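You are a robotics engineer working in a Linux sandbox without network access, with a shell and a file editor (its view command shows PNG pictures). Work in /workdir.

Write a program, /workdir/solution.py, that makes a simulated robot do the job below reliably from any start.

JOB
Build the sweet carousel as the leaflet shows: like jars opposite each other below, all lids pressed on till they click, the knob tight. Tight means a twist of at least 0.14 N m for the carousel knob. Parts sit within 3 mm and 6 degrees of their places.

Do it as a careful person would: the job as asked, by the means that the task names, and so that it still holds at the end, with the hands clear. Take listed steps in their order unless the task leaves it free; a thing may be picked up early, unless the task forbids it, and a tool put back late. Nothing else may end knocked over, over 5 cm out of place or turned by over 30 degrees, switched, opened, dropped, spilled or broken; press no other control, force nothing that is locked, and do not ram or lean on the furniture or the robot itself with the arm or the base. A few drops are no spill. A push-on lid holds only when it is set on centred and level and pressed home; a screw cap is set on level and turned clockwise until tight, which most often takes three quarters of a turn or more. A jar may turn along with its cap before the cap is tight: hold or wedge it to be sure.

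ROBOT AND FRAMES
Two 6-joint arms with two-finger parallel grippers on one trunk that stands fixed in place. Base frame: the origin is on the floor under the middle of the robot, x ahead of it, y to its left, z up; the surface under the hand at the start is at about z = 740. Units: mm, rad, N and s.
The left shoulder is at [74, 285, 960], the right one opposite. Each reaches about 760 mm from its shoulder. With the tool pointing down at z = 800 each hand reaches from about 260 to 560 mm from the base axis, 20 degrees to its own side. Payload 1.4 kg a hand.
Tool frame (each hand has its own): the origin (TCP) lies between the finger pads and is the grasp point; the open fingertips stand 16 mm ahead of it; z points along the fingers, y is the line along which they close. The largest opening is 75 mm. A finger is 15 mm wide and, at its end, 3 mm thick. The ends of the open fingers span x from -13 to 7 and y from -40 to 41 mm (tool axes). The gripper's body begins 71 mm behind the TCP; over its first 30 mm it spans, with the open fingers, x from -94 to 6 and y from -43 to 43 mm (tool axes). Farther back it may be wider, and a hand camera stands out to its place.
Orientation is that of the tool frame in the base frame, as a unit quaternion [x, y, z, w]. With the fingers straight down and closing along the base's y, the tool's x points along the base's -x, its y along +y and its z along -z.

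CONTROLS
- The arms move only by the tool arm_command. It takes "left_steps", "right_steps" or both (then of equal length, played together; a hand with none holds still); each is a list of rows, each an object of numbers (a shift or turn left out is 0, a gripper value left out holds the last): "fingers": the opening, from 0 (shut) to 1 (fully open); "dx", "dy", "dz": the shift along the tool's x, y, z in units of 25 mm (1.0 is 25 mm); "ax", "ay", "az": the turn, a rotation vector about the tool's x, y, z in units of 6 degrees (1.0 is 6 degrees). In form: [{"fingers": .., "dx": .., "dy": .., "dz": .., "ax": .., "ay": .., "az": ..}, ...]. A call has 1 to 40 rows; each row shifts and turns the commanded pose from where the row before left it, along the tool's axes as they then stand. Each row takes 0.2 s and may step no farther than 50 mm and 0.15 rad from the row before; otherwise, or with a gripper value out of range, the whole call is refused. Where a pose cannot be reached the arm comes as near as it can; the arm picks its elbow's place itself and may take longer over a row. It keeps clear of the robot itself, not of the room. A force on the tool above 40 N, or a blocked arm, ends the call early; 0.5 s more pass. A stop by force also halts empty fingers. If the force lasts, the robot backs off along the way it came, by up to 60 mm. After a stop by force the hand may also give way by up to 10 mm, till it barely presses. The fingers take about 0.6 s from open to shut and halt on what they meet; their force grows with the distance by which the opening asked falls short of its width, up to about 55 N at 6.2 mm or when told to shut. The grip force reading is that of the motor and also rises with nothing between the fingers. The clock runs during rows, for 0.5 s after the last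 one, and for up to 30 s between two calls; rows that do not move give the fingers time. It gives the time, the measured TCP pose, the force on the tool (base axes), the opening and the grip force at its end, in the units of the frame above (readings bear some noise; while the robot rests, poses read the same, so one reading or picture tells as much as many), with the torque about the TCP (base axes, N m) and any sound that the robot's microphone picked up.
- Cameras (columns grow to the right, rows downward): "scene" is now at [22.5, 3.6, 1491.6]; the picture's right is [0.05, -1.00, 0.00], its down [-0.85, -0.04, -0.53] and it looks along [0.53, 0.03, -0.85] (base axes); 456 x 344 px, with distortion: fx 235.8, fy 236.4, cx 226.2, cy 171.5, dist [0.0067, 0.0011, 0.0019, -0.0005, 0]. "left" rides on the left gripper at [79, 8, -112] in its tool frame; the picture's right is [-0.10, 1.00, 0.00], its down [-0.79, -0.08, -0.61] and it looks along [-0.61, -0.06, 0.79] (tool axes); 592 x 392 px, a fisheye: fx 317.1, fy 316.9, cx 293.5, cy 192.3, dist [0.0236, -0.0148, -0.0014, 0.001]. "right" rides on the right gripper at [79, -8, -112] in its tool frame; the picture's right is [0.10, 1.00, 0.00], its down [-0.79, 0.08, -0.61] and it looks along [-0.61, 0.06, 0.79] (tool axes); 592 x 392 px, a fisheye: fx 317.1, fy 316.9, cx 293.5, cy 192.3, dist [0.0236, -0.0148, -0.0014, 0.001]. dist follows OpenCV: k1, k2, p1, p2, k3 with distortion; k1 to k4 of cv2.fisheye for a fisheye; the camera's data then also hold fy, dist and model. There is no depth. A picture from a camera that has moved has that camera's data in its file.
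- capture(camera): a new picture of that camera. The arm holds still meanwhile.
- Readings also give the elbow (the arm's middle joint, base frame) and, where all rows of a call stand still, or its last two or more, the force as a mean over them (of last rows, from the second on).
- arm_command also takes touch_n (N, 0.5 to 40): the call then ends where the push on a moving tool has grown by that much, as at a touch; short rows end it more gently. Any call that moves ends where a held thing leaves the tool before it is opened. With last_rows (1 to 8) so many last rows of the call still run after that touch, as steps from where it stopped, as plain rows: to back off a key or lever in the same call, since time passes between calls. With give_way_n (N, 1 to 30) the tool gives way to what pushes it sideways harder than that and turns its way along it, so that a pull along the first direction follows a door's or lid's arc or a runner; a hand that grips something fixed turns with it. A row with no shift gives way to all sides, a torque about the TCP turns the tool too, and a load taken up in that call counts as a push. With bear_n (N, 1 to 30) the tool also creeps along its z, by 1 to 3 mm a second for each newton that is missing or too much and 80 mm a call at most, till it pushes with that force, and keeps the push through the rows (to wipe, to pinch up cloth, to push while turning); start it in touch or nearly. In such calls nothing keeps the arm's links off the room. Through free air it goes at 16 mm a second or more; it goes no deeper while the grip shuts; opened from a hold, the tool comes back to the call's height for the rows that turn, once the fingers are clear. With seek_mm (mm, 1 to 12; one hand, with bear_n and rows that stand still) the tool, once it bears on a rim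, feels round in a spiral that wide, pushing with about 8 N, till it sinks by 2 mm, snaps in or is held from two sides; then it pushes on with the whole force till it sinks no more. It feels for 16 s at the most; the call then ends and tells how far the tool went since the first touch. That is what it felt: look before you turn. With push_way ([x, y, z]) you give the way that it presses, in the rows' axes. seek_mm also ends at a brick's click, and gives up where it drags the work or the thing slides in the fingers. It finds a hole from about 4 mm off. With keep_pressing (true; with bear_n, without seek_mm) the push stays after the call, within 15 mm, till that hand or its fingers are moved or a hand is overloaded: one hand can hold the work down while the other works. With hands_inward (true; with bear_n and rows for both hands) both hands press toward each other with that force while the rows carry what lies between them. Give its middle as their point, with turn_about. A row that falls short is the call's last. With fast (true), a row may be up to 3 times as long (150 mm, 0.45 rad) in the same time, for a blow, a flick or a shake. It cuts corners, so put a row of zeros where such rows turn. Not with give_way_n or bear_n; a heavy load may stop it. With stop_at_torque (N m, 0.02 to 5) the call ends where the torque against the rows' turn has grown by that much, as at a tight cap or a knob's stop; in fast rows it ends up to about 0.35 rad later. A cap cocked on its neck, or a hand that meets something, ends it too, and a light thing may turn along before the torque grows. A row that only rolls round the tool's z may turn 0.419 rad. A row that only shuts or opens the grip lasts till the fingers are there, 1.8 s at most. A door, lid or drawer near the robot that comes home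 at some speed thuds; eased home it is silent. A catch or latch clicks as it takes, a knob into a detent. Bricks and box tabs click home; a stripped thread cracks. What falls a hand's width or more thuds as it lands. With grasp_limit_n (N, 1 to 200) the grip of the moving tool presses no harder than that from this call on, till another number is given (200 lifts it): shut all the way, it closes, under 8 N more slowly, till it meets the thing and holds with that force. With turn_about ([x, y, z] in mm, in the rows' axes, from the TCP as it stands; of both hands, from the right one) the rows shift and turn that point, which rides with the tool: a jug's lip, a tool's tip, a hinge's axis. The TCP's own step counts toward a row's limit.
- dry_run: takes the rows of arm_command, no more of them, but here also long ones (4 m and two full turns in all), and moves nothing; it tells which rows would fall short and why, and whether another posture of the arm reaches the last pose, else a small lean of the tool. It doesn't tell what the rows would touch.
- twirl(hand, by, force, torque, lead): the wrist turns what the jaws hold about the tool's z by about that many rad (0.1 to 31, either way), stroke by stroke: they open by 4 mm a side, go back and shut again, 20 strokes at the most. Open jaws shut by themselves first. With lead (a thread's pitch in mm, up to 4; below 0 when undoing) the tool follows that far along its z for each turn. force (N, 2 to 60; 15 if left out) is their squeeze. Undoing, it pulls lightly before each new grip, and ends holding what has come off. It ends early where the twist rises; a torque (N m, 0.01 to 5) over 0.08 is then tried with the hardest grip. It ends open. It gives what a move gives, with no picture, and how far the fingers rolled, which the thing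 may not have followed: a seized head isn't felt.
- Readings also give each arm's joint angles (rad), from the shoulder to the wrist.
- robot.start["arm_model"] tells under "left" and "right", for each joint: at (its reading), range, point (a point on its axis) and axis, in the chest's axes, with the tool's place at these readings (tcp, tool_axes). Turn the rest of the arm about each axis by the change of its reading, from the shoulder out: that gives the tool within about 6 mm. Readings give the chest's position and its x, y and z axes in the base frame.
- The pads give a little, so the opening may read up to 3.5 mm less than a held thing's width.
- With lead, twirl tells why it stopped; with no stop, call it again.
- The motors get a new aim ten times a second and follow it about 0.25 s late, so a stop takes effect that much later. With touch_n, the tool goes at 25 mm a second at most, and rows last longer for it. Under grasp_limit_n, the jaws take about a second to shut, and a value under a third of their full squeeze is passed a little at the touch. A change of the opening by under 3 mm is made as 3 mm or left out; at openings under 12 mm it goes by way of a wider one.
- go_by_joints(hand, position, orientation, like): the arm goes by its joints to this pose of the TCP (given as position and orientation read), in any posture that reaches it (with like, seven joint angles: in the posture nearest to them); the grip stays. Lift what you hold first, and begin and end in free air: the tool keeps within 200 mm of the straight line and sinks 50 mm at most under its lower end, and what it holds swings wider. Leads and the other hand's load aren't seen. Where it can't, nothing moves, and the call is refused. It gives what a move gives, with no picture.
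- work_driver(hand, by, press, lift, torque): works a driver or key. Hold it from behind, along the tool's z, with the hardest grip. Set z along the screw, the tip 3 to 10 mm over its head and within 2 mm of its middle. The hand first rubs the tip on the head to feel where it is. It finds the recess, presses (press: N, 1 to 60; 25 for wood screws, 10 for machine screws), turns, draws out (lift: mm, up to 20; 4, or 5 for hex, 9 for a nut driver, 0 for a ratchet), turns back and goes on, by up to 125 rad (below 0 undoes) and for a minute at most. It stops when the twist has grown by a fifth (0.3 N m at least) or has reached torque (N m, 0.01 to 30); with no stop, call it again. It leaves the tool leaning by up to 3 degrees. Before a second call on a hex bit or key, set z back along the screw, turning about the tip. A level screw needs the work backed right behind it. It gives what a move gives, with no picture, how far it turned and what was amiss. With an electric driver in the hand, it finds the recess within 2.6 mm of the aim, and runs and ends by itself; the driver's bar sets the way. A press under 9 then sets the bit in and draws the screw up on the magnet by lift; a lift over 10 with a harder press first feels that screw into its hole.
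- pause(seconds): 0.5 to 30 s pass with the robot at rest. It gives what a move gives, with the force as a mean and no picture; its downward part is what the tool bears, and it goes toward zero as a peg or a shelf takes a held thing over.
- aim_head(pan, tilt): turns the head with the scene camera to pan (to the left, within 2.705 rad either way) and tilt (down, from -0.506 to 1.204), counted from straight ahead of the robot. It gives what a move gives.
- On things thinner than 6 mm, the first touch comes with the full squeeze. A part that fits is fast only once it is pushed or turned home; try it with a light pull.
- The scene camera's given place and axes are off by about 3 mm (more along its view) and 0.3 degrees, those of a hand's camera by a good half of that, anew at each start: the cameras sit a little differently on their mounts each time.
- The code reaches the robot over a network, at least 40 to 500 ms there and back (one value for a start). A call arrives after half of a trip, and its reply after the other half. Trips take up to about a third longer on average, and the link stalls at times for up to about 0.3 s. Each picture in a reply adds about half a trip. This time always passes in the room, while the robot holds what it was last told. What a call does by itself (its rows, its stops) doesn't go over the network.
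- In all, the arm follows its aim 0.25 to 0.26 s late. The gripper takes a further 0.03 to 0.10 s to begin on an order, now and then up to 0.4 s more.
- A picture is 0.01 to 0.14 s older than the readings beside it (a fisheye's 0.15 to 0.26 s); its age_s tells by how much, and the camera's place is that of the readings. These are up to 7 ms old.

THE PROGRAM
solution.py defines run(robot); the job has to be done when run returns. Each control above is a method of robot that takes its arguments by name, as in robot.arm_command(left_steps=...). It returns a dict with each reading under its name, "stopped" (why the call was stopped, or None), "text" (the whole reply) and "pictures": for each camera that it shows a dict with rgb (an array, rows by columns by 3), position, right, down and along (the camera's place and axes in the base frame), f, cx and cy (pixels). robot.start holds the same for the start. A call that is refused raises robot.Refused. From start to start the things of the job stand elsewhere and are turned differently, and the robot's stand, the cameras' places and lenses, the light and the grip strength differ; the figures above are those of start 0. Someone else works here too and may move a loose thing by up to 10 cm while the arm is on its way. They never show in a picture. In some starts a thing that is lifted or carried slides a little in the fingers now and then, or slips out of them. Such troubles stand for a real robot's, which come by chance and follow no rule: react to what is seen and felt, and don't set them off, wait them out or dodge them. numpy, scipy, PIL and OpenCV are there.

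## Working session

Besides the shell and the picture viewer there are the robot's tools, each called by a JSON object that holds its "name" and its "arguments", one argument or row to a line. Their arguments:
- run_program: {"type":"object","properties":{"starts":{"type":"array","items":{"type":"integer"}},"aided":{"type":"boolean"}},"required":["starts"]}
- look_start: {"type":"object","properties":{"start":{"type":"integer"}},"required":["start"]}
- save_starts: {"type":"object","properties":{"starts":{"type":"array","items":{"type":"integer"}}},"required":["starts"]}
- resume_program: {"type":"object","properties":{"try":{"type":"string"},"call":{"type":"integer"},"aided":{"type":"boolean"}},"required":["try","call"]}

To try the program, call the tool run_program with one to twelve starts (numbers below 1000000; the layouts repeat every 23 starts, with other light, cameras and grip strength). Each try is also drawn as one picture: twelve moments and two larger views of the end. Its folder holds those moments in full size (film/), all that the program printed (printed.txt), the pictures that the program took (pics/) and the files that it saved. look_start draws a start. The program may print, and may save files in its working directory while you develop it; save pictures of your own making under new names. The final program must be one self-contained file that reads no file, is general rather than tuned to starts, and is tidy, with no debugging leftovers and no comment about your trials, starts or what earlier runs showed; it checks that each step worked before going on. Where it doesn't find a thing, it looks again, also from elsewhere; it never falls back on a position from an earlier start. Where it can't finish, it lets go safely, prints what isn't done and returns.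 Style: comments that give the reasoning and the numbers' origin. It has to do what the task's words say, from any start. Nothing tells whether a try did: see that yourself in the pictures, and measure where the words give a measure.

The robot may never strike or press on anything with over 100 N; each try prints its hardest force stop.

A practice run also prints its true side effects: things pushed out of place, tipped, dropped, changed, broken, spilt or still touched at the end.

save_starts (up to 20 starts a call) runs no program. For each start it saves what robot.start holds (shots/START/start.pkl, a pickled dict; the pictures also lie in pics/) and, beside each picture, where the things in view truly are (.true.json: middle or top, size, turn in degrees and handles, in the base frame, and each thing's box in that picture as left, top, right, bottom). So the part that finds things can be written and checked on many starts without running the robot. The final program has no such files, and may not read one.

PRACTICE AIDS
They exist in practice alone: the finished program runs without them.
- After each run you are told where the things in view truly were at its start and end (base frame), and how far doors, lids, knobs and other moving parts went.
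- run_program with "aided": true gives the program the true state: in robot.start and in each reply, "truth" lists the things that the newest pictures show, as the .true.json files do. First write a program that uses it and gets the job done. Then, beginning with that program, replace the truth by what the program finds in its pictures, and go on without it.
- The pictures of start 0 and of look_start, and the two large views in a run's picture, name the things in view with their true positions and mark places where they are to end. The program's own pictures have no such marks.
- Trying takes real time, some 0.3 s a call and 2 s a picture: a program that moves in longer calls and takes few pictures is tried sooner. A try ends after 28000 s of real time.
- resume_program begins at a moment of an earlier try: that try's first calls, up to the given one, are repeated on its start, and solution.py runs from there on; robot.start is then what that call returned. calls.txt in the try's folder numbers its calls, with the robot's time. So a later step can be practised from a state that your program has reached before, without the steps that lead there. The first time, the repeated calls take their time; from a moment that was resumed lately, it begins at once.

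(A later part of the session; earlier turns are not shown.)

```bash
cd /workdir; cat src/f_plan.py src/c_vision.py | head -420
```

```text
# ---------------------------------------------------------------- planning

CLUTTER_TOP = TABLE + 75        # the tallest loose part, the sleeve
TABLE_BLOB = blob((0, 0, 0), 1e4, TABLE)
# The robot's plate as a row of discs with two small ones for its corners, the arms' bases and the head's mast.
ROBOT_BLOBS = np.array([blob((PLATE[0] - 108, y, 0), 110, PLATE[2]) for y in np.linspace(108 - PLATE[1], PLATE[1] - 108, 13)]
                       + [blob((PLATE[0] - 18, side * (PLATE[1] - 18), 0), 24, PLATE[2]) for side in (1, -1)]
                       + [blob(shoulder(hand) + [0, y, -100], 58, 45) for hand in SIDE for y in (-45, 45)]
                       + [blob(shoulder(hand), 66, 45) for hand in SIDE] + [blob((-20, 0, 1200), 50, 400)])
# The room that each tier takes up with its jars: radius, bottom and top above the table.
LADEN_TIERS = {"large tier": (98, 43, 122), "small tier": (82, 148, 215)}


def part_blobs(part, T):
    return [blob(apply(T, [0, 0, (bottom + top) / 2]), radius, (top - bottom) / 2 + radius * np.sin(tilt(T)))
            for radius, bottom, top in part.kind.solids]


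def as_blobs(balls):
    return np.c_[balls[:, :3], np.zeros((len(balls), 2)), balls[:, 3]]


def fingertip_pose(point, heading, lean):
    R = attitude(heading, lean)
    return frame(point - R @ FINGERTIP, R)


def grasp_pose(place, kind, heading, lean):
    """The tool pose that holds a part standing at this place."""
    radius, usual, highest = kind.grip
    # The camera's middle is 156 mm from the fingertips, and level with them at a lean of 60 degrees. As it sinks,
    # the grip moves up to keep it 25 mm above the table, or at least 20.5.
    limit = 60 * DEG - np.arcsin(max((TABLE + 20.5 - place[2] - highest) / 156, -1))
    # The pad lies ahead of the fingertips' corner by half a fingertip when the tool points down, and evenly about it
    # at 45 degrees. Where no more lean is to be had, the last bit of reach comes from pinching short of the middle.
    ahead = 7.5 * (lean / (45 * DEG) - 1) if lean <= limit else -radius / 3
    lean = min(lean, limit)
    height = np.clip(TABLE + 25 - 156 * np.sin(60 * DEG - lean) - place[2], usual, highest)
    # Tipped backward, the other corner of the 15 mm wide fingertips is the lowest.
    height += 15 * np.sin(max(-lean, 0))
    return fingertip_pose(place + height * UP + ahead * ray(heading), heading, lean)


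def usual_hold(kind, lean):
    """A part's pose in the tool after it was taken from the table with this lean."""
    return invert(grasp_pose(TABLE * UP, kind, 0.0, lean)) @ frame(TABLE * UP)


def tool_for(hold, place, heading):
    """The tool pose, at this heading, that stands a part with this pose in the tool upright at a place."""
    R = level(frame(R=attitude(heading, 0)) @ hold)[:3, :3] @ hold[:3, :3].T
    R = turn(2, heading - heading_of(R)) @ R
    return frame(place - R @ hold[:3, 3], R)


def heading_of(T):
    return bearing(T[:3, 1]) - np.pi / 2


def open_width(kind, spare=11):
    return min(FULL_OPENING, 2 * (kind.grip[0] + spare))


def hover_height(kind):
    """How far above its hold the hand waits: fingertips over the part's top, and far enough for an even descent."""
    return max(25, kind.solids[-1][2] - kind.grip[1] + 8)


class Planner:
    """Answers where an arm has room, for the things as they are believed to stand when it is made, or as they will
    stand by the time that the leaflet calls for the kind named until."""

    def __init__(self, world, arm, until="washer"):
        self.arm = arm
        other = next(a for a in world.arms.values() if a is not arm)
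        built = list(KINDS)[1:list(KINDS).index(until)]
        # A lid that has clicked is one piece with its jar.
        entries = [(part.parent if part.clicked else part, b) for part in world.parts
                   if part.chain()[-1].parent is not arm and not (part.name in built and world.loose(part))
                   for b in part_blobs(part, part.pose())]
        entries += [(None, blob(foot.place() + (bottom + top) / 2 * UP, radius, (top - bottom) / 2))
                    for name, (radius, bottom, top) in LADEN_TIERS.items() if name in built for foot in world.named("foot")]
        entries += [("table", TABLE_BLOB)] + [(None, b) for b in (*ROBOT_BLOBS, *world.backdrop)]
        self.owners, self.blobs = [owner for owner, _ in entries], np.array([b for _, b in entries])
        self.other_arm = as_blobs(np.vstack(other.balls(other.pose(), other.opening)))[::2]

    def but(self, spared):
        return self.blobs[[not any(owner is s for s in spared) for owner in self.owners]]

    def blobs_at(self, T, opening):
        """The fingers, and the rest of the hand and forearm. The upper arm starts on the robot, so it is left out."""
        fingers, rest = self.arm.balls(T, opening)
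        return as_blobs(fingers), as_blobs(rest[:-4])

    def room(self, T, opening, gone=(), touched=(), cargo=None):
        """The least gap of the arm with its tool at T. Parts that are gone do not count; those that are touched
        count for the arm but not for its fingers. cargo is a held part with its pose in the tool."""
        fingers, rest = self.blobs_at(T, opening)
        least = min(gaps(fingers, self.but((*gone, *touched))).min(), gaps(rest, self.but(gone)).min())
        if gaps(rest, ROBOT_BLOBS).min() < 70:
            # The robot refuses poses in which, by its own readings, the hand comes within about 12 mm of it.
            as_read = self.blobs_at(forward(self.arm.hand, self.arm.joints_for(T))[0], opening)
            least = min(least, gaps(np.vstack(as_read), ROBOT_BLOBS).min() - 12)
        if cargo:
            least = min(least, gaps(np.array(part_blobs(cargo[0], T @ cargo[1])), self.but(gone)).min())
        return least

    def strain(self, poses, opening, **spared):
        """A cost for standing at all of these poses: it grows as gaps and joint ranges run out; inf if they do."""
        joints = min(self.arm.room_in_joints(T) for T in poses)
        if joints < .05:
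            return np.inf
        room = min(self.room(T, opening, **spared) for T in poses)
        # Reaching far across the robot's front takes the arm close by the other one.
        across = max(0, SIDE[self.arm.hand] * bearing(poses[0][:3, 3] - shoulder(self.arm.hand)) - 50 * DEG)
        return np.inf if room < 2 else .05 / joints + (8 / min(room, 25)) ** 2 + (across / (12 * DEG)) ** 2

    def best_heading(self, place, poses_at, opening, **spared):
        """The least strain and its heading. The arm likes to work in its own plane."""
        own = bearing(place - shoulder(self.arm.hand))
        best = np.inf, own
        for off in np.outer([0, 7, 14, 22, 31, 41, 52, 65, 80, 100], [DEG, -DEG]).ravel()[1:]:
            if .6 * off ** 2 < best[0]:
                best = min(best, (.6 * off ** 2 + self.strain(poses_at(own + off), opening, **spared), own + off))
        return best

    def pick(self, part, lean, place=None, gone=()):
        """The least strain of taking a part (from another place, if given) with this lean, and the heading for it."""
        gone, place = (gone, part.place()) if place is None else ((part,), place)

        def poses(heading):
            T = grasp_pose(place, part.kind, heading, lean)
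            return [T, shifted(T, hover_height(part.kind) * UP)]
        return self.best_heading(place, poses, open_width(part.kind), touched=(part, "table"), gone=gone)

    def setting(self, part, hold, seat):
        """The least strain of setting a part into a seat, the heading for it, and the height from which the part
        must slide down by itself: on the spindle, the gripper's body stops the hand early."""
        place, top, options = seat.place(), max(seat.catches, default=0), []
        # A slide of up to 80 mm makes no sound, and it starts 20 mm or more below the last catch.
        for slide in range(0, int(np.clip(min(seat.catches, default=0) - 20, 0, 80)) + 1, 10):
            strain, heading = self.best_heading(
                place, lambda heading: [tool_for(hold, place + height * UP, heading) for height in (top + 22, slide)],
                open_width(part.kind, 7), gone=(part,), touched=(seat.host or "table",))
            options.append((strain + slide / 30, heading, slide))
            if strain < .5:
                break
        return cheapest(options)

    def route(self, goal, opening):
        """Tool poses that lead to the goal with the most room, up to 30 mm, by the shortest of a few detours."""
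        arm, start = self.arm, self.arm.pose()
        cargo = arm.held and (arm.held, arm.held.local)
        hub = shoulder(arm.hand)

        def room(T):
            if arm.room_in_joints(T) < 0:
                return -99
            others = gaps(as_blobs(np.vstack(arm.balls(T, opening)))[::3], self.other_arm).min() - 20
            return min(self.room(T, opening, cargo=cargo), others)

        def via(T, radius, height):
            out = min(radius, apart(T[:3, 3], hub)) * ray(bearing(T[:3, 3] - hub))
            return frame([*(hub + out)[:2], max(height, T[2, 3])], T[:3, :3])

        def astray(T):
            return shifted(T, dice.normal(100 * UP - 50 * ray(heading_of(T)), 60))

        def length(stops):
            return sum(np.linalg.norm(a[:3, 3] - b[:3, 3]) for a, b in zip(stops, stops[1:]))

        ways, dice = [[start, goal]], np.random.default_rng(0)
        for radius, height in itertools.product((900, 420, 340, 270), (0, 900, 960, 1010, 1060)):
            a, b = via(start, radius, height), via(goal, radius, height)
            ways += [[start, a, goal], [start, b, goal], [start, a, b, goal]]
        ways.sort(key=length)
        # Where the carousel blocks all plain detours, random ones find a way round it.
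        plain = len(ways)
        for _ in range(150):
            a, b = astray(start), astray(goal)
            ways += [[start, via(b, 340, 1010), b, goal], [start, a, via(a, 340, 1010), goal], [start, a, b, goal]]
        # Near either end the path need only be as free as that end is, and gain room as it leaves it.
        ends = [(T[:3, 3], room(T)) for T in (start, goal)]
        best = -22, None
        for i, stops in enumerate(ways):
            legs = [(a, b) for a, b in zip(stops, stops[1:]) if not np.allclose(a, b)] or [(start, goal)]
            poses = [T for a, b in legs for T in eased(lambda u: swung(arm.hand, a, b, u), a, b, 32)]
            spare = np.inf
            for T in poses[::-4] + poses:
                wanted = min(30, *(gap - 2 + .15 * np.linalg.norm(T[:3, 3] - end) for end, gap in ends))
                spare = min(spare, room(T) - wanted)
                if spare <= best[0]:
                    break
            else:
                best = spare, poses
            if best[0] >= (0 if i < plain else -5):
                break
        if best[1] is None:
            raise Trouble(f"the {arm.hand} arm has no free way")
        return best[1]


# ---------------------------------------------------------------- pictures

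# No single picture of a part is trusted beyond the accuracy of the part's model.
MODEL_ACCURACY = play(.15, .15, .3, .2)


def camera_frame(picture):
    u, _, v = np.linalg.svd(np.array([picture["right"], picture["down"], picture["along"]], float).T)
    return frame(picture["position"], u @ v)


class Shot:
    """One picture with its lens. blocked marks the pixels that the camera's own gripper covers."""

    def __init__(self, picture, camera):
        self.camera = camera
        self.image = np.asarray(picture["rgb"], np.float32)
        self.focal = np.array([picture["f"], picture.get("fy", picture["f"])])
        self.centre = np.array([picture["cx"], picture["cy"]])
        self.lens = np.r_[picture.get("dist", ()), np.zeros(5)]
        self.fisheye = picture.get("model") == "fisheye"
        self.size = np.array(self.image.shape[1::-1])
        self.blocked = np.zeros(self.image.shape[:2], np.uint8)
        self.accuracy = MODEL_ACCURACY
        smooth = cv2.GaussianBlur(self.image, (0, 0), 1.3 if self.fisheye else .8)
        self.slopes = [cv2.Sobel(smooth, cv2.CV_32F, 1 - i, i) / 8 for i in (0, 1)]

    def pixels(self, X):
        """Pixels of points given in the camera's frame (OpenCV's two lens models)."""
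        k = self.lens
        if self.fisheye:
            r = np.hypot(X[..., 0], X[..., 1]) + 1e-9
            t = np.arctan2(r, X[..., 2])
            flat = X[..., :2] * (t * np.polyval([k[3], k[2], k[1], k[0], 1], t * t) / r)[..., None]
        else:
            x, y = (X[..., i] / np.maximum(X[..., 2], 1e-3) for i in (0, 1))
            r2 = x * x + y * y
            grow = np.polyval([k[4], k[1], k[0], 1], r2)
            flat = np.stack([x * grow + 2 * k[2] * x * y + k[3] * (r2 + 2 * x * x),
                             y * grow + 2 * k[3] * x * y + k[2] * (r2 + 2 * y * y)], -1)
        return flat * self.focal + self.centre

    def project(self, points):
        return self.pixels(apply(invert(self.camera.pose()), points))

    def overlooks(self, places):
        """Whether it looks down on these places by over 20 degrees. A flatter view confuses height with distance."""
        eye = self.camera.place()
        return eye[2] - TABLE > np.tan(20 * DEG) * apart(places, eye)

    def shows(self, uv, fingers_too=True):
        inside = ((uv > 3) & (uv < self.size - 4)).all(-1)
        u, v = np.moveaxis(np.clip(uv, 0, self.size - 1).astype(int), -1, 0)
        return inside & (self.blocked[v, u] < (1 if fingers_too else 2))

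    @staticmethod
    def sample(image, uv):
        flat = np.pad(uv.reshape(-1, 2), ((0, -(uv.size // 2) % 256), (0, 0))).astype(np.float32).reshape(-1, 256, 2)
        values = cv2.remap(image, flat, None, cv2.INTER_CUBIC, borderMode=cv2.BORDER_REPLICATE)
        return values.reshape(-1, 3)[:uv.size // 2].reshape(*uv.shape[:-1], 3)

    def trace(self, T, line):
        """For an outline at pose T: its pixels, their outward normals, the length of edge (px) that each stands for,
        and how each pixel moves (2x6) with the part's six errors."""
        to_camera = invert(self.camera.pose()) @ T
        X = apply(to_camera, line.points)
        uv = self.pixels(X)
        rate = np.stack([self.pixels(X + .1 * axis) - uv for axis in to_camera[:3, :3].T], -1) / .1
        tangent, outward = (np.einsum("nij,nj->ni", rate, v) for v in (line.along, line.outward))
        normal = unit(tangent[:, ::-1] * [1, -1])
        normal *= np.sign((normal * outward).sum(1))[:, None]
        rate = np.concatenate([rate, np.cross(line.points[:, None], rate)], -1)
        return np.where(X[:, 2:] > 20, uv, -99), normal, np.linalg.norm(tangent, axis=1) * line.length, rate

    def edge_strength(self, uv, normal, mix):
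        """From -1 to 1: how well the picture's slope at each pixel suits an edge with this normal."""
        across = -sum(self.sample(self.slopes[i], uv) * normal[..., i:i + 1] for i in (0, 1))
        # Slopes of 10 grey levels a pixel are clear edges; an edge of unknown sign counts for less.
        return np.where(mix.any(-1), np.tanh((across * mix).sum(-1) / 10), np.tanh(abs(across).mean(-1) / 10) - .3)

    def edge_offsets(self, uv, normal, mix, reach):
        """How far along its normal each edge point truly lies (px, to a tenth or so), and the contrast there."""
        steps = np.arange(-reach - 1, reach + 1.01, .5)
        across = uv[:, None] + steps[:, None] * normal[:, None]
        profile = sum(self.sample(self.image, across + k * (normal[:, ::-1] * [1, -1])[:, None]) for k in (-1, 0, 1)) / 3
        fall = profile[:, :-4] + profile[:, 1:-3] - profile[:, 3:-1] - profile[:, 4:]
        fall = np.where(mix.any(1)[:, None], (fall * mix[:, None]).sum(2), abs(fall).mean(2))
        steps = steps[2:-2]
        peak = (fall[:, 1:-1] >= fall[:, :-2]) & (fall[:, 1:-1] > fall[:, 2:])
        i = 1 + np.argmax(np.where(peak, fall[:, 1:-1], -1) * np.exp(-(steps[1:-1] / reach) ** 2), 1)
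        rows = np.arange(len(i))
        a, b, c = (fall[rows, i + k] for k in (-1, 0, 1))
        return steps[i] + np.clip(.25 * (a - c) / np.minimum(a - 2 * b + c, -1e-3), -.5, .5), b * peak[rows, i - 1]


def hidden(eye, points, parts, balls):
    """Which points are hidden from the eye by these parts, these balls (x, y, z, radius) or the robot's plate."""
    distance = np.linalg.norm(points - eye, axis=1)[:, None]
    ways = (points - eye) / distance
    along = ways @ (balls[:, :3] - eye).T
    miss = ((balls[:, :3] - eye) ** 2).sum(1) - along ** 2
    covered = ((miss < balls[:, 3] ** 2) & (along > 0) & (along < distance)).any(1)
    crossing = eye + ways * (PLATE[2] - eye[2]) / (ways[:, 2:] + 1e-9)
    covered |= (eye[2] > PLATE[2]) & (points[:, 2] < PLATE[2]) & (crossing[:, 0] < PLATE[0] + 6) & (abs(crossing[:, 1]) < PLATE[1] + 6)
    for part, T, margin in parts:
        e, d = (eye - T[:3, 3]) @ T[:3, :3], ways @ T[:3, :3] + 1e-9
        radius, bottom, top = (np.array(part.kind.solids) + [margin, -margin, margin]).T
        a, b = (d[:, :2] ** 2).sum(1)[:, None], (d[:, :2] @ e[:2])[:, None]
        root = b * b - a * (e[:2] @ e[:2] - radius ** 2)
        half = np.sqrt(np.maximum(root, 0))
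        caps = np.sort([(bottom - e[2]) / d[:, 2:], (top - e[2]) / d[:, 2:]], 0)
        enter, leave = np.maximum((-b - half) / a, caps[0]), np.minimum((half - b) / a, caps[1])
        covered |= ((root > 0) & (enter < leave) & (leave > 0) & (enter < distance - 3)).any(1)
    return covered


# step: the part's six errors; share: the part of the visible outline that was found; length: of that outline (px).
Sighting = namedtuple("Sighting", "step information pull share length surprise")


def fit_outline(shot, T, line, cov, held=False):
    """Fits an outline, believed at pose T with covariance cov, to the picture. None if too little of it shows."""

    def solve(information, pull):
        return cov @ np.linalg.solve(np.eye(6) + information @ cov, pull)

    uv, normal, length, rate = shot.trace(T, line)
    shows = shot.shows(uv, not held)
    if shows.sum() < 10 or length[shows].sum() < 16:
        return None

    # First the outline is tried on a grid of poses, up to three standard deviations along each way in which its
    # errors move it across itself. The grid is 1.5 px fine, or coarser if that would take over 4000 poses.
    some = np.flatnonzero(shows)[::1 + shows.sum() // 70]
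    variances, ways = np.linalg.eigh(cov)
    root = ways * np.sqrt(np.maximum(variances, 0))
    _, sizes, modes = np.linalg.svd(np.einsum("ni,nij->nj", normal[some], rate[some]) @ root / np.sqrt(len(some)))
    counts = next(n for n in (np.floor(3 * sizes / fine) for fine in 1.5 * 1.2 ** np.arange(60)) if (2 * n + 1).prod() < 4000)
    tries = np.stack(np.meshgrid(*(np.arange(-n, n + 1) * 3 / (n + .5) for n in counts)), -1).reshape(-1, 6)
    odds = (tries ** 2).sum(1)
    steps = tries[odds < 13] @ modes @ root.T
    tried = uv[some] + np.einsum("nij,hj->hni", rate[some], steps)
    score = (shot.edge_strength(tried, normal[some], line.mix[some]) * shot.shows(tried, not held)).mean(1)
    step = steps[np.argmax(score - .012 * odds[odds < 13])]

    # Then each edge point looks for its edge, in ever narrower strips, and the pose follows by least squares.
    for reach in (6, 4, 3, 2, 2) if shot.fisheye else (3, 2, 2):
        uv, normal, length, rate = shot.trace(T @ nudge(step), line)
        shows = shot.shows(uv, not held)
        if shows.sum() < 10:
            return None
        offset, contrast = shot.edge_offsets(uv[shows], normal[shows], line.mix[shows], reach)
        rows = np.einsum("ni,nij->nj", normal[shows], rate[shows])
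        signed = line.mix[shows].any(1)
        # Points scatter by about 0.4 px, and those nearer than 3 px to each other share their noise.
        weight = (np.clip(contrast / 30, 0, 1) ** 2 * np.minimum(length[shows] / 3, 1) * np.where(signed, 1, .4)
                  / (1 + (offset / (reach / 3)) ** 2) ** 2 / .4 ** 2)
        # Blur and sharpening make a whole outline look up to 0.2 px too wide or narrow; that is averaged out.
        weights = np.diag(weight) - np.outer(weight, weight) / (weight.sum() + 1 / .2 ** 2)
        information, pull = rows.T @ weights @ rows, rows.T @ weights @ (offset + rows @ step)
        damping = np.linalg.inv(np.eye(6) + information * shot.accuracy ** 2)
        information, pull = damping @ information, damping @ pull
        step = solve(information, pull)
    counted = length[shows] * np.where(signed, 1, .3)
    found = (abs(offset) < 1) & (contrast > 10)
    surprise = step @ (pull - information @ step)
    return Sighting(step, information, pull, counted[found].sum() / counted.sum(), counted.sum(), surprise)


def tinted(colours, tint):
    """Which of these colours (relative to the table top's) suit a kind's tint."""
    hue, saturation, value = cv2.cvtColor(np.float32(np.maximum(colours, 0))[None], cv2.COLOR_RGB2HSV)[0].T
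    first, last, least, darkest, brightest = tint
    # Kinds without a colour of their own must be nearly grey.
    right = ((hue - first) % 360 <= last - first) & (saturation > least) if least else saturation < .33
    return right & (value > darkest) & (value < brightest)


def candidates(shot, name, places, table_colour):
    """Those of the places on the table at which the picture shows the colour and outline of this kind, best first."""
    kind, eye = KINDS[name], shot.camera.pose()[:3, 3]
    toward = ray(bearing(eye - places))
    uv = shot.project(places + kind.patch[0] * toward + kind.patch[1] * UP)
    places = places[shot.shows(uv) & tinted(shot.sample(shot.image, uv) / table_colour, kind.tint)]
    if not len(places):
        return []
    # The parts are round, so one outline, turned toward the camera, does for all places.
    line = outline(name, np.array([np.median(apart(places, eye)), 0, eye[2] - TABLE]))
    some = np.flatnonzero((line.edge < 3) & line.mix.any(1))
    some = some[::1 + len(some) // 40]
    if len(some) < 6:
        return []
    turns = Rotation.from_rotvec(np.outer(bearing(eye - places), UP)).as_matrix()
    uv, ahead, outside = (shot.project(places[:, None] + np.einsum("gij,nj->gni", turns, (line.points + by)[some]))
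                          for by in (0, .2 * line.along, .2 * line.outward))
    normal = unit((ahead - uv)[..., ::-1] * [1, -1])
    normal *= np.sign((normal * (outside - uv)).sum(-1))[..., None]
    score = (shot.edge_strength(uv, normal, line.mix[some]) * shot.shows(uv)).mean(1)
    best = []
    while len(best) < kind.count + 6 and score.max() > .2:
        best.append((score.max(), places[score.argmax()]))
        score[apart(places, best[-1][1]) < 1.5 * kind.solids[0][0] + 5] = 0
    return best
```

```bash
cd /workdir; cat src/g_hands.py
```

```text
# ---------------------------------------------------------------- looking about, taking and setting down

class Hands:
    """The basic skills. One arm works at a time while the other waits at its own side."""

    def __init__(self, robot):
        self.robot, self.world = robot, World(robot)
        self.arms = list(self.world.arms.values())

    def planner(self, arm, *until):
        return Planner(self.world, arm, *until)

    # -- moving about

    def rest_pose(self, arm):
        """Folded and swung outward, where the arm hides nothing from the head."""
        side, ahead = -SIDE[arm.hand], bearing(self.world.middle)
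        angle = side * (1.15 + max(side * ahead, 0))
        return frame(shoulder(arm.hand) + 240 * ray(angle) + 45 * UP, attitude(angle, 0))

    def park(self, arm):
        if arm.short_of(self.rest_pose(arm)) > 40:
            arm.follow(self.planner(arm).route(self.rest_pose(arm), arm.opening))

    def travel(self, arm, goal, opening=None):
        for other in self.arms:
            if other is not arm:
                self.park(other)
        for _ in range(2):
            arm.follow(self.planner(arm).route(goal, max(arm.opening, opening or 0)), opening)
            if arm.short_of(goal) < 8:
                return
        raise Trouble(f"the {arm.hand} arm doesn't get where it is sent")

    def unfold(self):
        """Before anything is known, each hand draws back above the spindle's height, and only then swings aside."""
        for arm in self.arms:
            start, rest = arm.pose(), self.rest_pose(arm)
            angle = bearing(start[:3, 3] - shoulder(arm.hand))
            back = frame(shoulder(arm.hand) + 240 * ray(angle) + 45 * UP, start[:3, :3])
            arm.follow([T for a, b in ((start, back), (back, rest))
                        for T in eased(lambda u: swung(arm.hand, a, b, u), a, b, 35)])

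    def withdraw(self, arm, *touched):
        """Draws the open fingers back and up, clear of what they were at."""
        start, planner = arm.pose(), self.planner(arm)
        ways = [up * UP - back * ray(heading_of(start)) for back, up in ((45, 45), (20, 50), (60, 20), (0, 50))]
        strains = [planner.strain([shifted(start, u * way) for u in (.5, 1)], arm.opening, touched=touched) for way in ways]
        arm.move(shifted(start, ways[np.argmin(strains + .3 * np.arange(len(ways)))]), step=20)

    # -- finding

    def peek(self, arm, place, distance=300, slope=45 * DEG, aside=0.0):
        """Looks at a place with a hand's camera, from about this far and this steeply, if the arm can."""
        planner, own = self.planner(arm), bearing(place - shoulder(arm.hand))
        options = []
        for off, more, further in itertools.product(np.arange(-60, 61, 20) * DEG, np.array([0, -12, 12, -24]) * DEG, (0, 50, 100)):
            # The middle of the free view lies 22 degrees ahead of the tool's z.
            R = attitude(own + aside + off, max(68 * DEG - slope - more, 0))
            eye = place - (distance + further) * (np.cos(slope + more) * ray(own + aside + off) - np.sin(slope + more) * UP)
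            options.append((abs(off) + 2 * abs(more) + further / 150, frame(eye - R @ arm.mount[:3, 3], R)))
        poses = (T for _, T in sorted(options, key=lambda option: option[0])
                 if T[2, 3] > CLUTTER_TOP + 40 and arm.room_in_joints(T) > .1 and planner.room(T, FULL_OPENING) > 35)
        for T in itertools.islice(poses, 3):
            with suppress(Trouble):
                self.travel(arm, T, FULL_OPENING)
                return self.world.look(arm.hand)

    def nearest_arms(self, place):
        return sorted(self.arms, key=lambda arm: apart(place, shoulder(arm.hand)))

    def peek_at(self, part, aside):
        return self.peek(self.nearest_arms(part.place())[0], part.place(), 260, 55 * DEG, aside)

    def views(self):
        """Looks at the table from one side after another, pausing after each."""
        world = self.world
        yield world.look("scene")
        for aside, part in itertools.product((0, .7), world.parts):
            if part.lost:
                yield self.peek_at(part, aside)
        for arm in self.arms:
            self.park(arm)
        yield world.look("scene")
        for arm in self.arms:
            own = bearing(world.middle - shoulder(arm.hand))
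            for off, radius in ((0, 600), (.6, 550), (1.2, 400), (0, 330), (-.6, 500)):
                yield self.peek(arm, np.r_[(shoulder(arm.hand) + radius * ray(own - SIDE[arm.hand] * off))[:2], TABLE], 330, 55 * DEG)
            self.park(arm)
        pan, down = self.robot.start["head pan, tilt"]
        for aside in (.6, -.6):
            self.robot.aim_head(pan=pan + aside, tilt=down)
            world.look("scene")
            yield self.robot.aim_head(pan=pan, tilt=down)

    def absent(self, names):
        """Those of these kinds of which a part is missing, or has shown in just one picture."""
        return [name for name in names if KINDS[name].count > sum(
            not part.lost and not part.origin for part in self.world.named(name))]

    def find(self, names):
        """Looks about till all parts of these kinds are known."""
        world, views = self.world, self.views()
        while self.absent(names):
            if next(views, self) is self:
                world.ghosts.clear()
                raise Trouble("can't find the " + ", ".join(self.absent(names)))
            # A find that no closer look bears out would keep the real part from being looked for.
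            for part in [part for part in world.parts if part.name in names]:
                for aside in (0, .7):
                    if part.origin:
                        self.peek_at(part, aside)
                if part.origin:
                    world.lose(part)

    def survey(self):
        """Finds the parts. Seeing them through its own camera from two sides also calibrates each arm."""
        world = self.world
        self.unfold()
        world.look("scene")
        for arm in self.arms:
            places = sorted((part.place() for part in world.parts), key=lambda place: apart(place, shoulder(arm.hand)))
            self.peek(arm, np.mean(places[:8] or [world.middle], 0), 330, 60 * DEG, .3)
            self.peek(arm, world.middle + 40 * UP, 330, 38 * DEG)
        try:
            self.find(KINDS)
        except Trouble as trouble:
            print(f"Starting although it {trouble}.")
        world.area = ConvexHull([*grid(world.middle, 60, 30)[:, :2], *(part.place()[:2] for part in world.parts if not part.lost)]).equations

    # -- taking

    def reach(self, arm, part, lean, heading):
        """Brings the open fingers round a part. False if it turns out to stand elsewhere, so that a new plan is needed."""
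        world, kind, planner, planned = self.world, part.kind, self.planner(arm), part.place()
        opening = open_width(kind)

        def above(height):
            return shifted(grasp_pose(part.place(), kind, heading, lean), height * UP)

        # The first look is from above all the clutter, since things may have been moved meanwhile.
        rise = max(CLUTTER_TOP + 15 - TABLE - kind.grip[1], hover_height(kind) + 20)
        views = [shifted(above(rise), -back * ray(heading)) for back in np.array([1, .6, .3, 0]) * (15 + rise * np.tan(lean))]
        views = [T for T in views if not part.seat and arm.room_in_joints(T) > .05 and planner.room(T, opening) > 15]
        for view in views[:1] + [None]:
            self.travel(arm, above(hover_height(kind)) if view is None else view, opening)
            world.look(arm.hand)
            if not world.seen(part) and part.seat:
                self.confirm(arm, part)
                self.travel(arm, above(hover_height(kind)), opening)
            elif world.missed(part) or view is None and self.spread(part, arm) > 2:
                world.lose(part)
            if part.lost or apart(part.place(), planned) > 12 or self.planner(arm).room(above(0), opening, touched=(part, "table")) < 1:
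                return False
        allowance = np.zeros(3)
        for _ in range(3):
            arm.move(shifted(above(0), allowance), free=False)
            miss = (above(0) - arm.pose())[:3, 3]
            if np.linalg.norm(miss) < 4.5:
                return True
            if np.linalg.norm(miss) > 10:
                break
            # Far out, the joints' friction alone makes the hand miss by some millimetres, partly alike each time.
            allowance += .6 * miss
            arm.move(above(hover_height(kind)))
        self.back_off(arm, part, f"the hand stopped short of the {part.name}")

    def back_off(self, arm, part, why):
        arm.grip(open_width(part.kind))
        self.withdraw(arm, part)
        self.world.belief.loosen(part, play(2, 2, 2) if part.seat else play(8))
        raise Trouble(why)

    def pinch(self, arm, part, force):
        arm.grip(0, grasp_limit_n=force)
        # The pads give by up to 3.5 mm.
        if not -5 < arm.opening - 2 * part.kind.grip[0] < 2.5:
            self.back_off(arm, part, f"the fingers closed to {arm.opening:.0f} mm on the {part.name}")

    def take(self, arm, part, lean):
        """Picks a part up, unless it turns out to stand elsewhere."""
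        heading = self.planner(arm).pick(part, lean)[1]
        if not self.reach(arm, part, lean, heading):
            return False
        # A tier is heavy for its narrow hub; 35 N hold everything else with a wide margin. At full stretch the pads
        # meet a part short of its middle, where a hard grip would squeeze it away.
        self.pinch(arm, part, 200 if part.kind.pockets else 35 if lean < 58 * DEG else 15)
        # The fingers bring the part to their middle and square it to their faces.
        T, tool = part.pose(), arm.pose()
        across = tool[:3, 1] @ T[:3, :3]
        skew = np.cross(across, UP)
        held = T @ nudge(np.r_[0, 0, 0, skew * across[2]])
        held[:3, 3] -= tool[:3, 1] * (tool[:3, 1] @ (apply(held, [0, 0, part.kind.grip[1] + 4]) - tool[:3, 3]))
        kept = np.eye(6)
        kept[:3, :3] -= np.outer(across, across)
        kept[3:, 3:] -= np.outer(skew, skew)
        part.hang(arm, held, kept, play(.3, .3, .5))
        arm.held = part
        # From the table it leaves up and back; from a seat it must come straight up.
        away = hover_height(part.kind) * UP + (0 if part.seat else 15 * (UP - ray(heading)))
        arm.move(shifted(tool, away), step=15, free=not part.seat)
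        return True

    def still_holds(self, arm):
        arm.grip(0)
        return arm.opening > 10

    # -- setting down

    def spread(self, part, host):
        """How well a part's place is known across its host's axis: the standard deviation in the worse direction."""
        mapping = part.motion_against(host)[:2]
        return np.sqrt(np.linalg.eigvalsh(mapping @ self.world.belief.cov @ mapping.T).max())

    def inspect(self, arm, seat, spread):
        """Looks at the held part over its seat. The hand's camera judges distance poorly, so the head helps out."""
        world, part = self.world, arm.held
        hosts = seat.host.chain() if seat.host else []
        stack = [other for other in world.parts if hosts and hosts[-1] in other.chain()]
        part_seen, stack_seen = False, not hosts
        for camera in (arm.hand, "scene"):
            world.look(camera)
            part_seen, stack_seen = part_seen or world.seen(part), stack_seen or any(map(world.seen, stack))
            if seat.tier() and world.missed(seat.host):
                world.jostle(seat.host, spun=15)
            elif part_seen and stack_seen and (not hosts or self.spread(part, seat.host) < spread):
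                return
        if not stack_seen:
            world.belief.loosen(hosts[-1], play(35))
            raise Trouble("the carousel isn't where it was")
        if not part_seen:
            raise Trouble(f"the {part.name} doesn't show in the hand")

    def lower(self, arm, seat):
        """Brings the held part over a seat and lowers it in as far as the hand can go."""
        part, top = arm.held, max(seat.catches, default=0)

        def plan():
            strain, heading, slide = self.planner(arm).setting(part, part.local, seat)
            if strain == np.inf:
                raise Trouble(f"the {part.name} can't be set down as it is held")
            return heading, slide

        def at(height, aside=0):
            return tool_for(part.local, seat.place() + height * UP + aside, heading)

        heading, slide = plan()
        self.travel(arm, at(top + 30))
        self.inspect(arm, seat, 3)
        heading, slide = plan()
        arm.move(at(top + 7))
        if seat.catches:
            self.inspect(arm, seat, .6)
            # The joints' friction swallows small corrections, so each is made with a fresh run-up.
            for _ in range(3):
                if apart(part.place(), seat.place()) > .8:
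                    arm.move(at(top + 28))
                    arm.move(at(top + 7))
        try:
            for catch in seat.catches:
                # The soft arm presses with about 2 N if the part catches. Circling then lets it find the way in,
                # mostly nearer and farther, which the hand's camera judges worst.
                arm.move(at(catch - 9), free=False)
                for farther in (-2, -5.5, 2, 5.5, None):
                    if (part.place() - seat.place())[2] < catch - min(5, .62 * catch):
                        break
                    if farther is None:
                        raise Trouble(f"the {part.name} catches on its way down")
                    arm.follow([at(catch - 2, farther * ray(heading) + 3 * np.sin(np.pi * u) ** .5 * ray(4 * np.pi * u))
                                for u in np.arange(1, 13) / 12.01], free=False, push=1.5)
                self.world.centred(part, seat)
            if min(seat.catches, default=9) > slide + 8:
                arm.move(at(slide - 3), free=False)
        except Trouble:
            if self.still_holds(arm):
                arm.move(at(top + 30), free=False)
            raise

    def let_go(self, arm, seat):
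        """Opens the fingers and draws them away. Till a picture shows it, the part is only roughly in its seat."""
        part = arm.held
        if seat.host:
            self.world.jostle(seat.host)
        part.seat, arm.held = seat, None
        part.settle(play(1.2, 2.2, 2.5, 10 * bool(part.kind.pockets)) * (seat.play > 0))
        arm.grip(open_width(part.kind, 7))
        self.withdraw(arm, part, seat.host or "table")
        if not seat.host:
            part.seat, part.credit = None, 1

    def confirm(self, arm, part):
        """Looks whether a part on the carousel sits in its seat, from other sides too before it says no."""
        if part.clicked:
            # A lid that has clicked is one piece with its jar, which is what may be out of place.
            part.fitted, part = True, part.parent
        world, seat, ever_seen = self.world, part.seat, False
        middle = seat.place() + part.kind.solids[-1][2] / 2 * UP
        for view in ("here", .5, "scene", -.5):
            if view in ("here", "scene"):
                world.look(arm.hand if view == "here" else view)
            else:
                self.peek(arm, middle, 220, 35 * DEG, view)
            ever_seen |= world.seen(part)
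            # The job allows 3 mm and 6 degrees; a loaded tier leans by up to 4 degrees on the spindle.
            off = part.local[:3, 3] - seat.spot
            part.fitted = (world.seen(part) and np.hypot(*off[:2]) < 2.4 and abs(off[2]) < 2.2
                           and tilt(part.local) < (5.5 if part.kind.pockets else 4) * DEG)
            if part.fitted:
                part.settle(play(0, spun=10 if part.spin_unknown() else 2))
                return
            if not world.seen(part):
                world.jostle(part, spun=15)
                world.belief.loosen(part, play(3, 4, 5))
        if not ever_seen:
            self.world.lose(part)
        raise Trouble(f"the {part.name} doesn't sit in its place")

    def free_spot(self, arm, part, hold, taker=None, lean=None):
        """A seat on the table where the arm can set a part down, and the taker, if any, can get it with this lean
        when its turn comes."""
        arms = [arm, taker or arm]
        now, later = self.planner(arm), self.planner(arms[1], part.name)
        places = grid(self.world.middle, 700, 25)
        places = places[self.world.outside(places) <= 0]
        columns = np.array([blob(place, part.kind.solids[0][0], 100) for place in places])
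        room = np.min([gaps(columns, planner.but((part, "table"))).min(1) for planner in (now, later)], 0)
        # An arm is most at ease about 450 mm from its shoulder.
        unease = np.max([abs(apart(places, shoulder(a.hand)) - 450) for a in arms], 0) - 4 * np.minimum(room, 45)
        reachable = (i for i in np.argsort(unease) if room[i] > 12 and arm.room_in_joints(
            tool_for(hold, places[i] + 30 * UP, bearing(places[i] - shoulder(arm.hand)))) > .1)
        options = [(np.inf, None)]
        for i in itertools.islice(reachable, 0, 60, 2):
            seat = Seat(None, places[i], (), play(1, spun=2))
            strain = now.setting(part, hold, seat)[0] + 10 / room[i]
            options.append((strain + (later.pick(part, lean, places[i])[0] if taker else 0), seat))
        strain, seat = cheapest(options)
        if strain == np.inf:
            raise Trouble(f"there is no free spot for the {part.name}")
        return seat

    def empty_hands(self):
        """After a mishap: stands what is still held on the table, and notes what has slipped away."""
        for arm in self.arms:
            part = arm.held
            if part and self.still_holds(arm):
                seat = self.free_spot(arm, part, part.local)
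                self.lower(arm, seat)
                self.let_go(arm, seat)
            elif part:
                self.world.lose(part)
                arm.held = None
```

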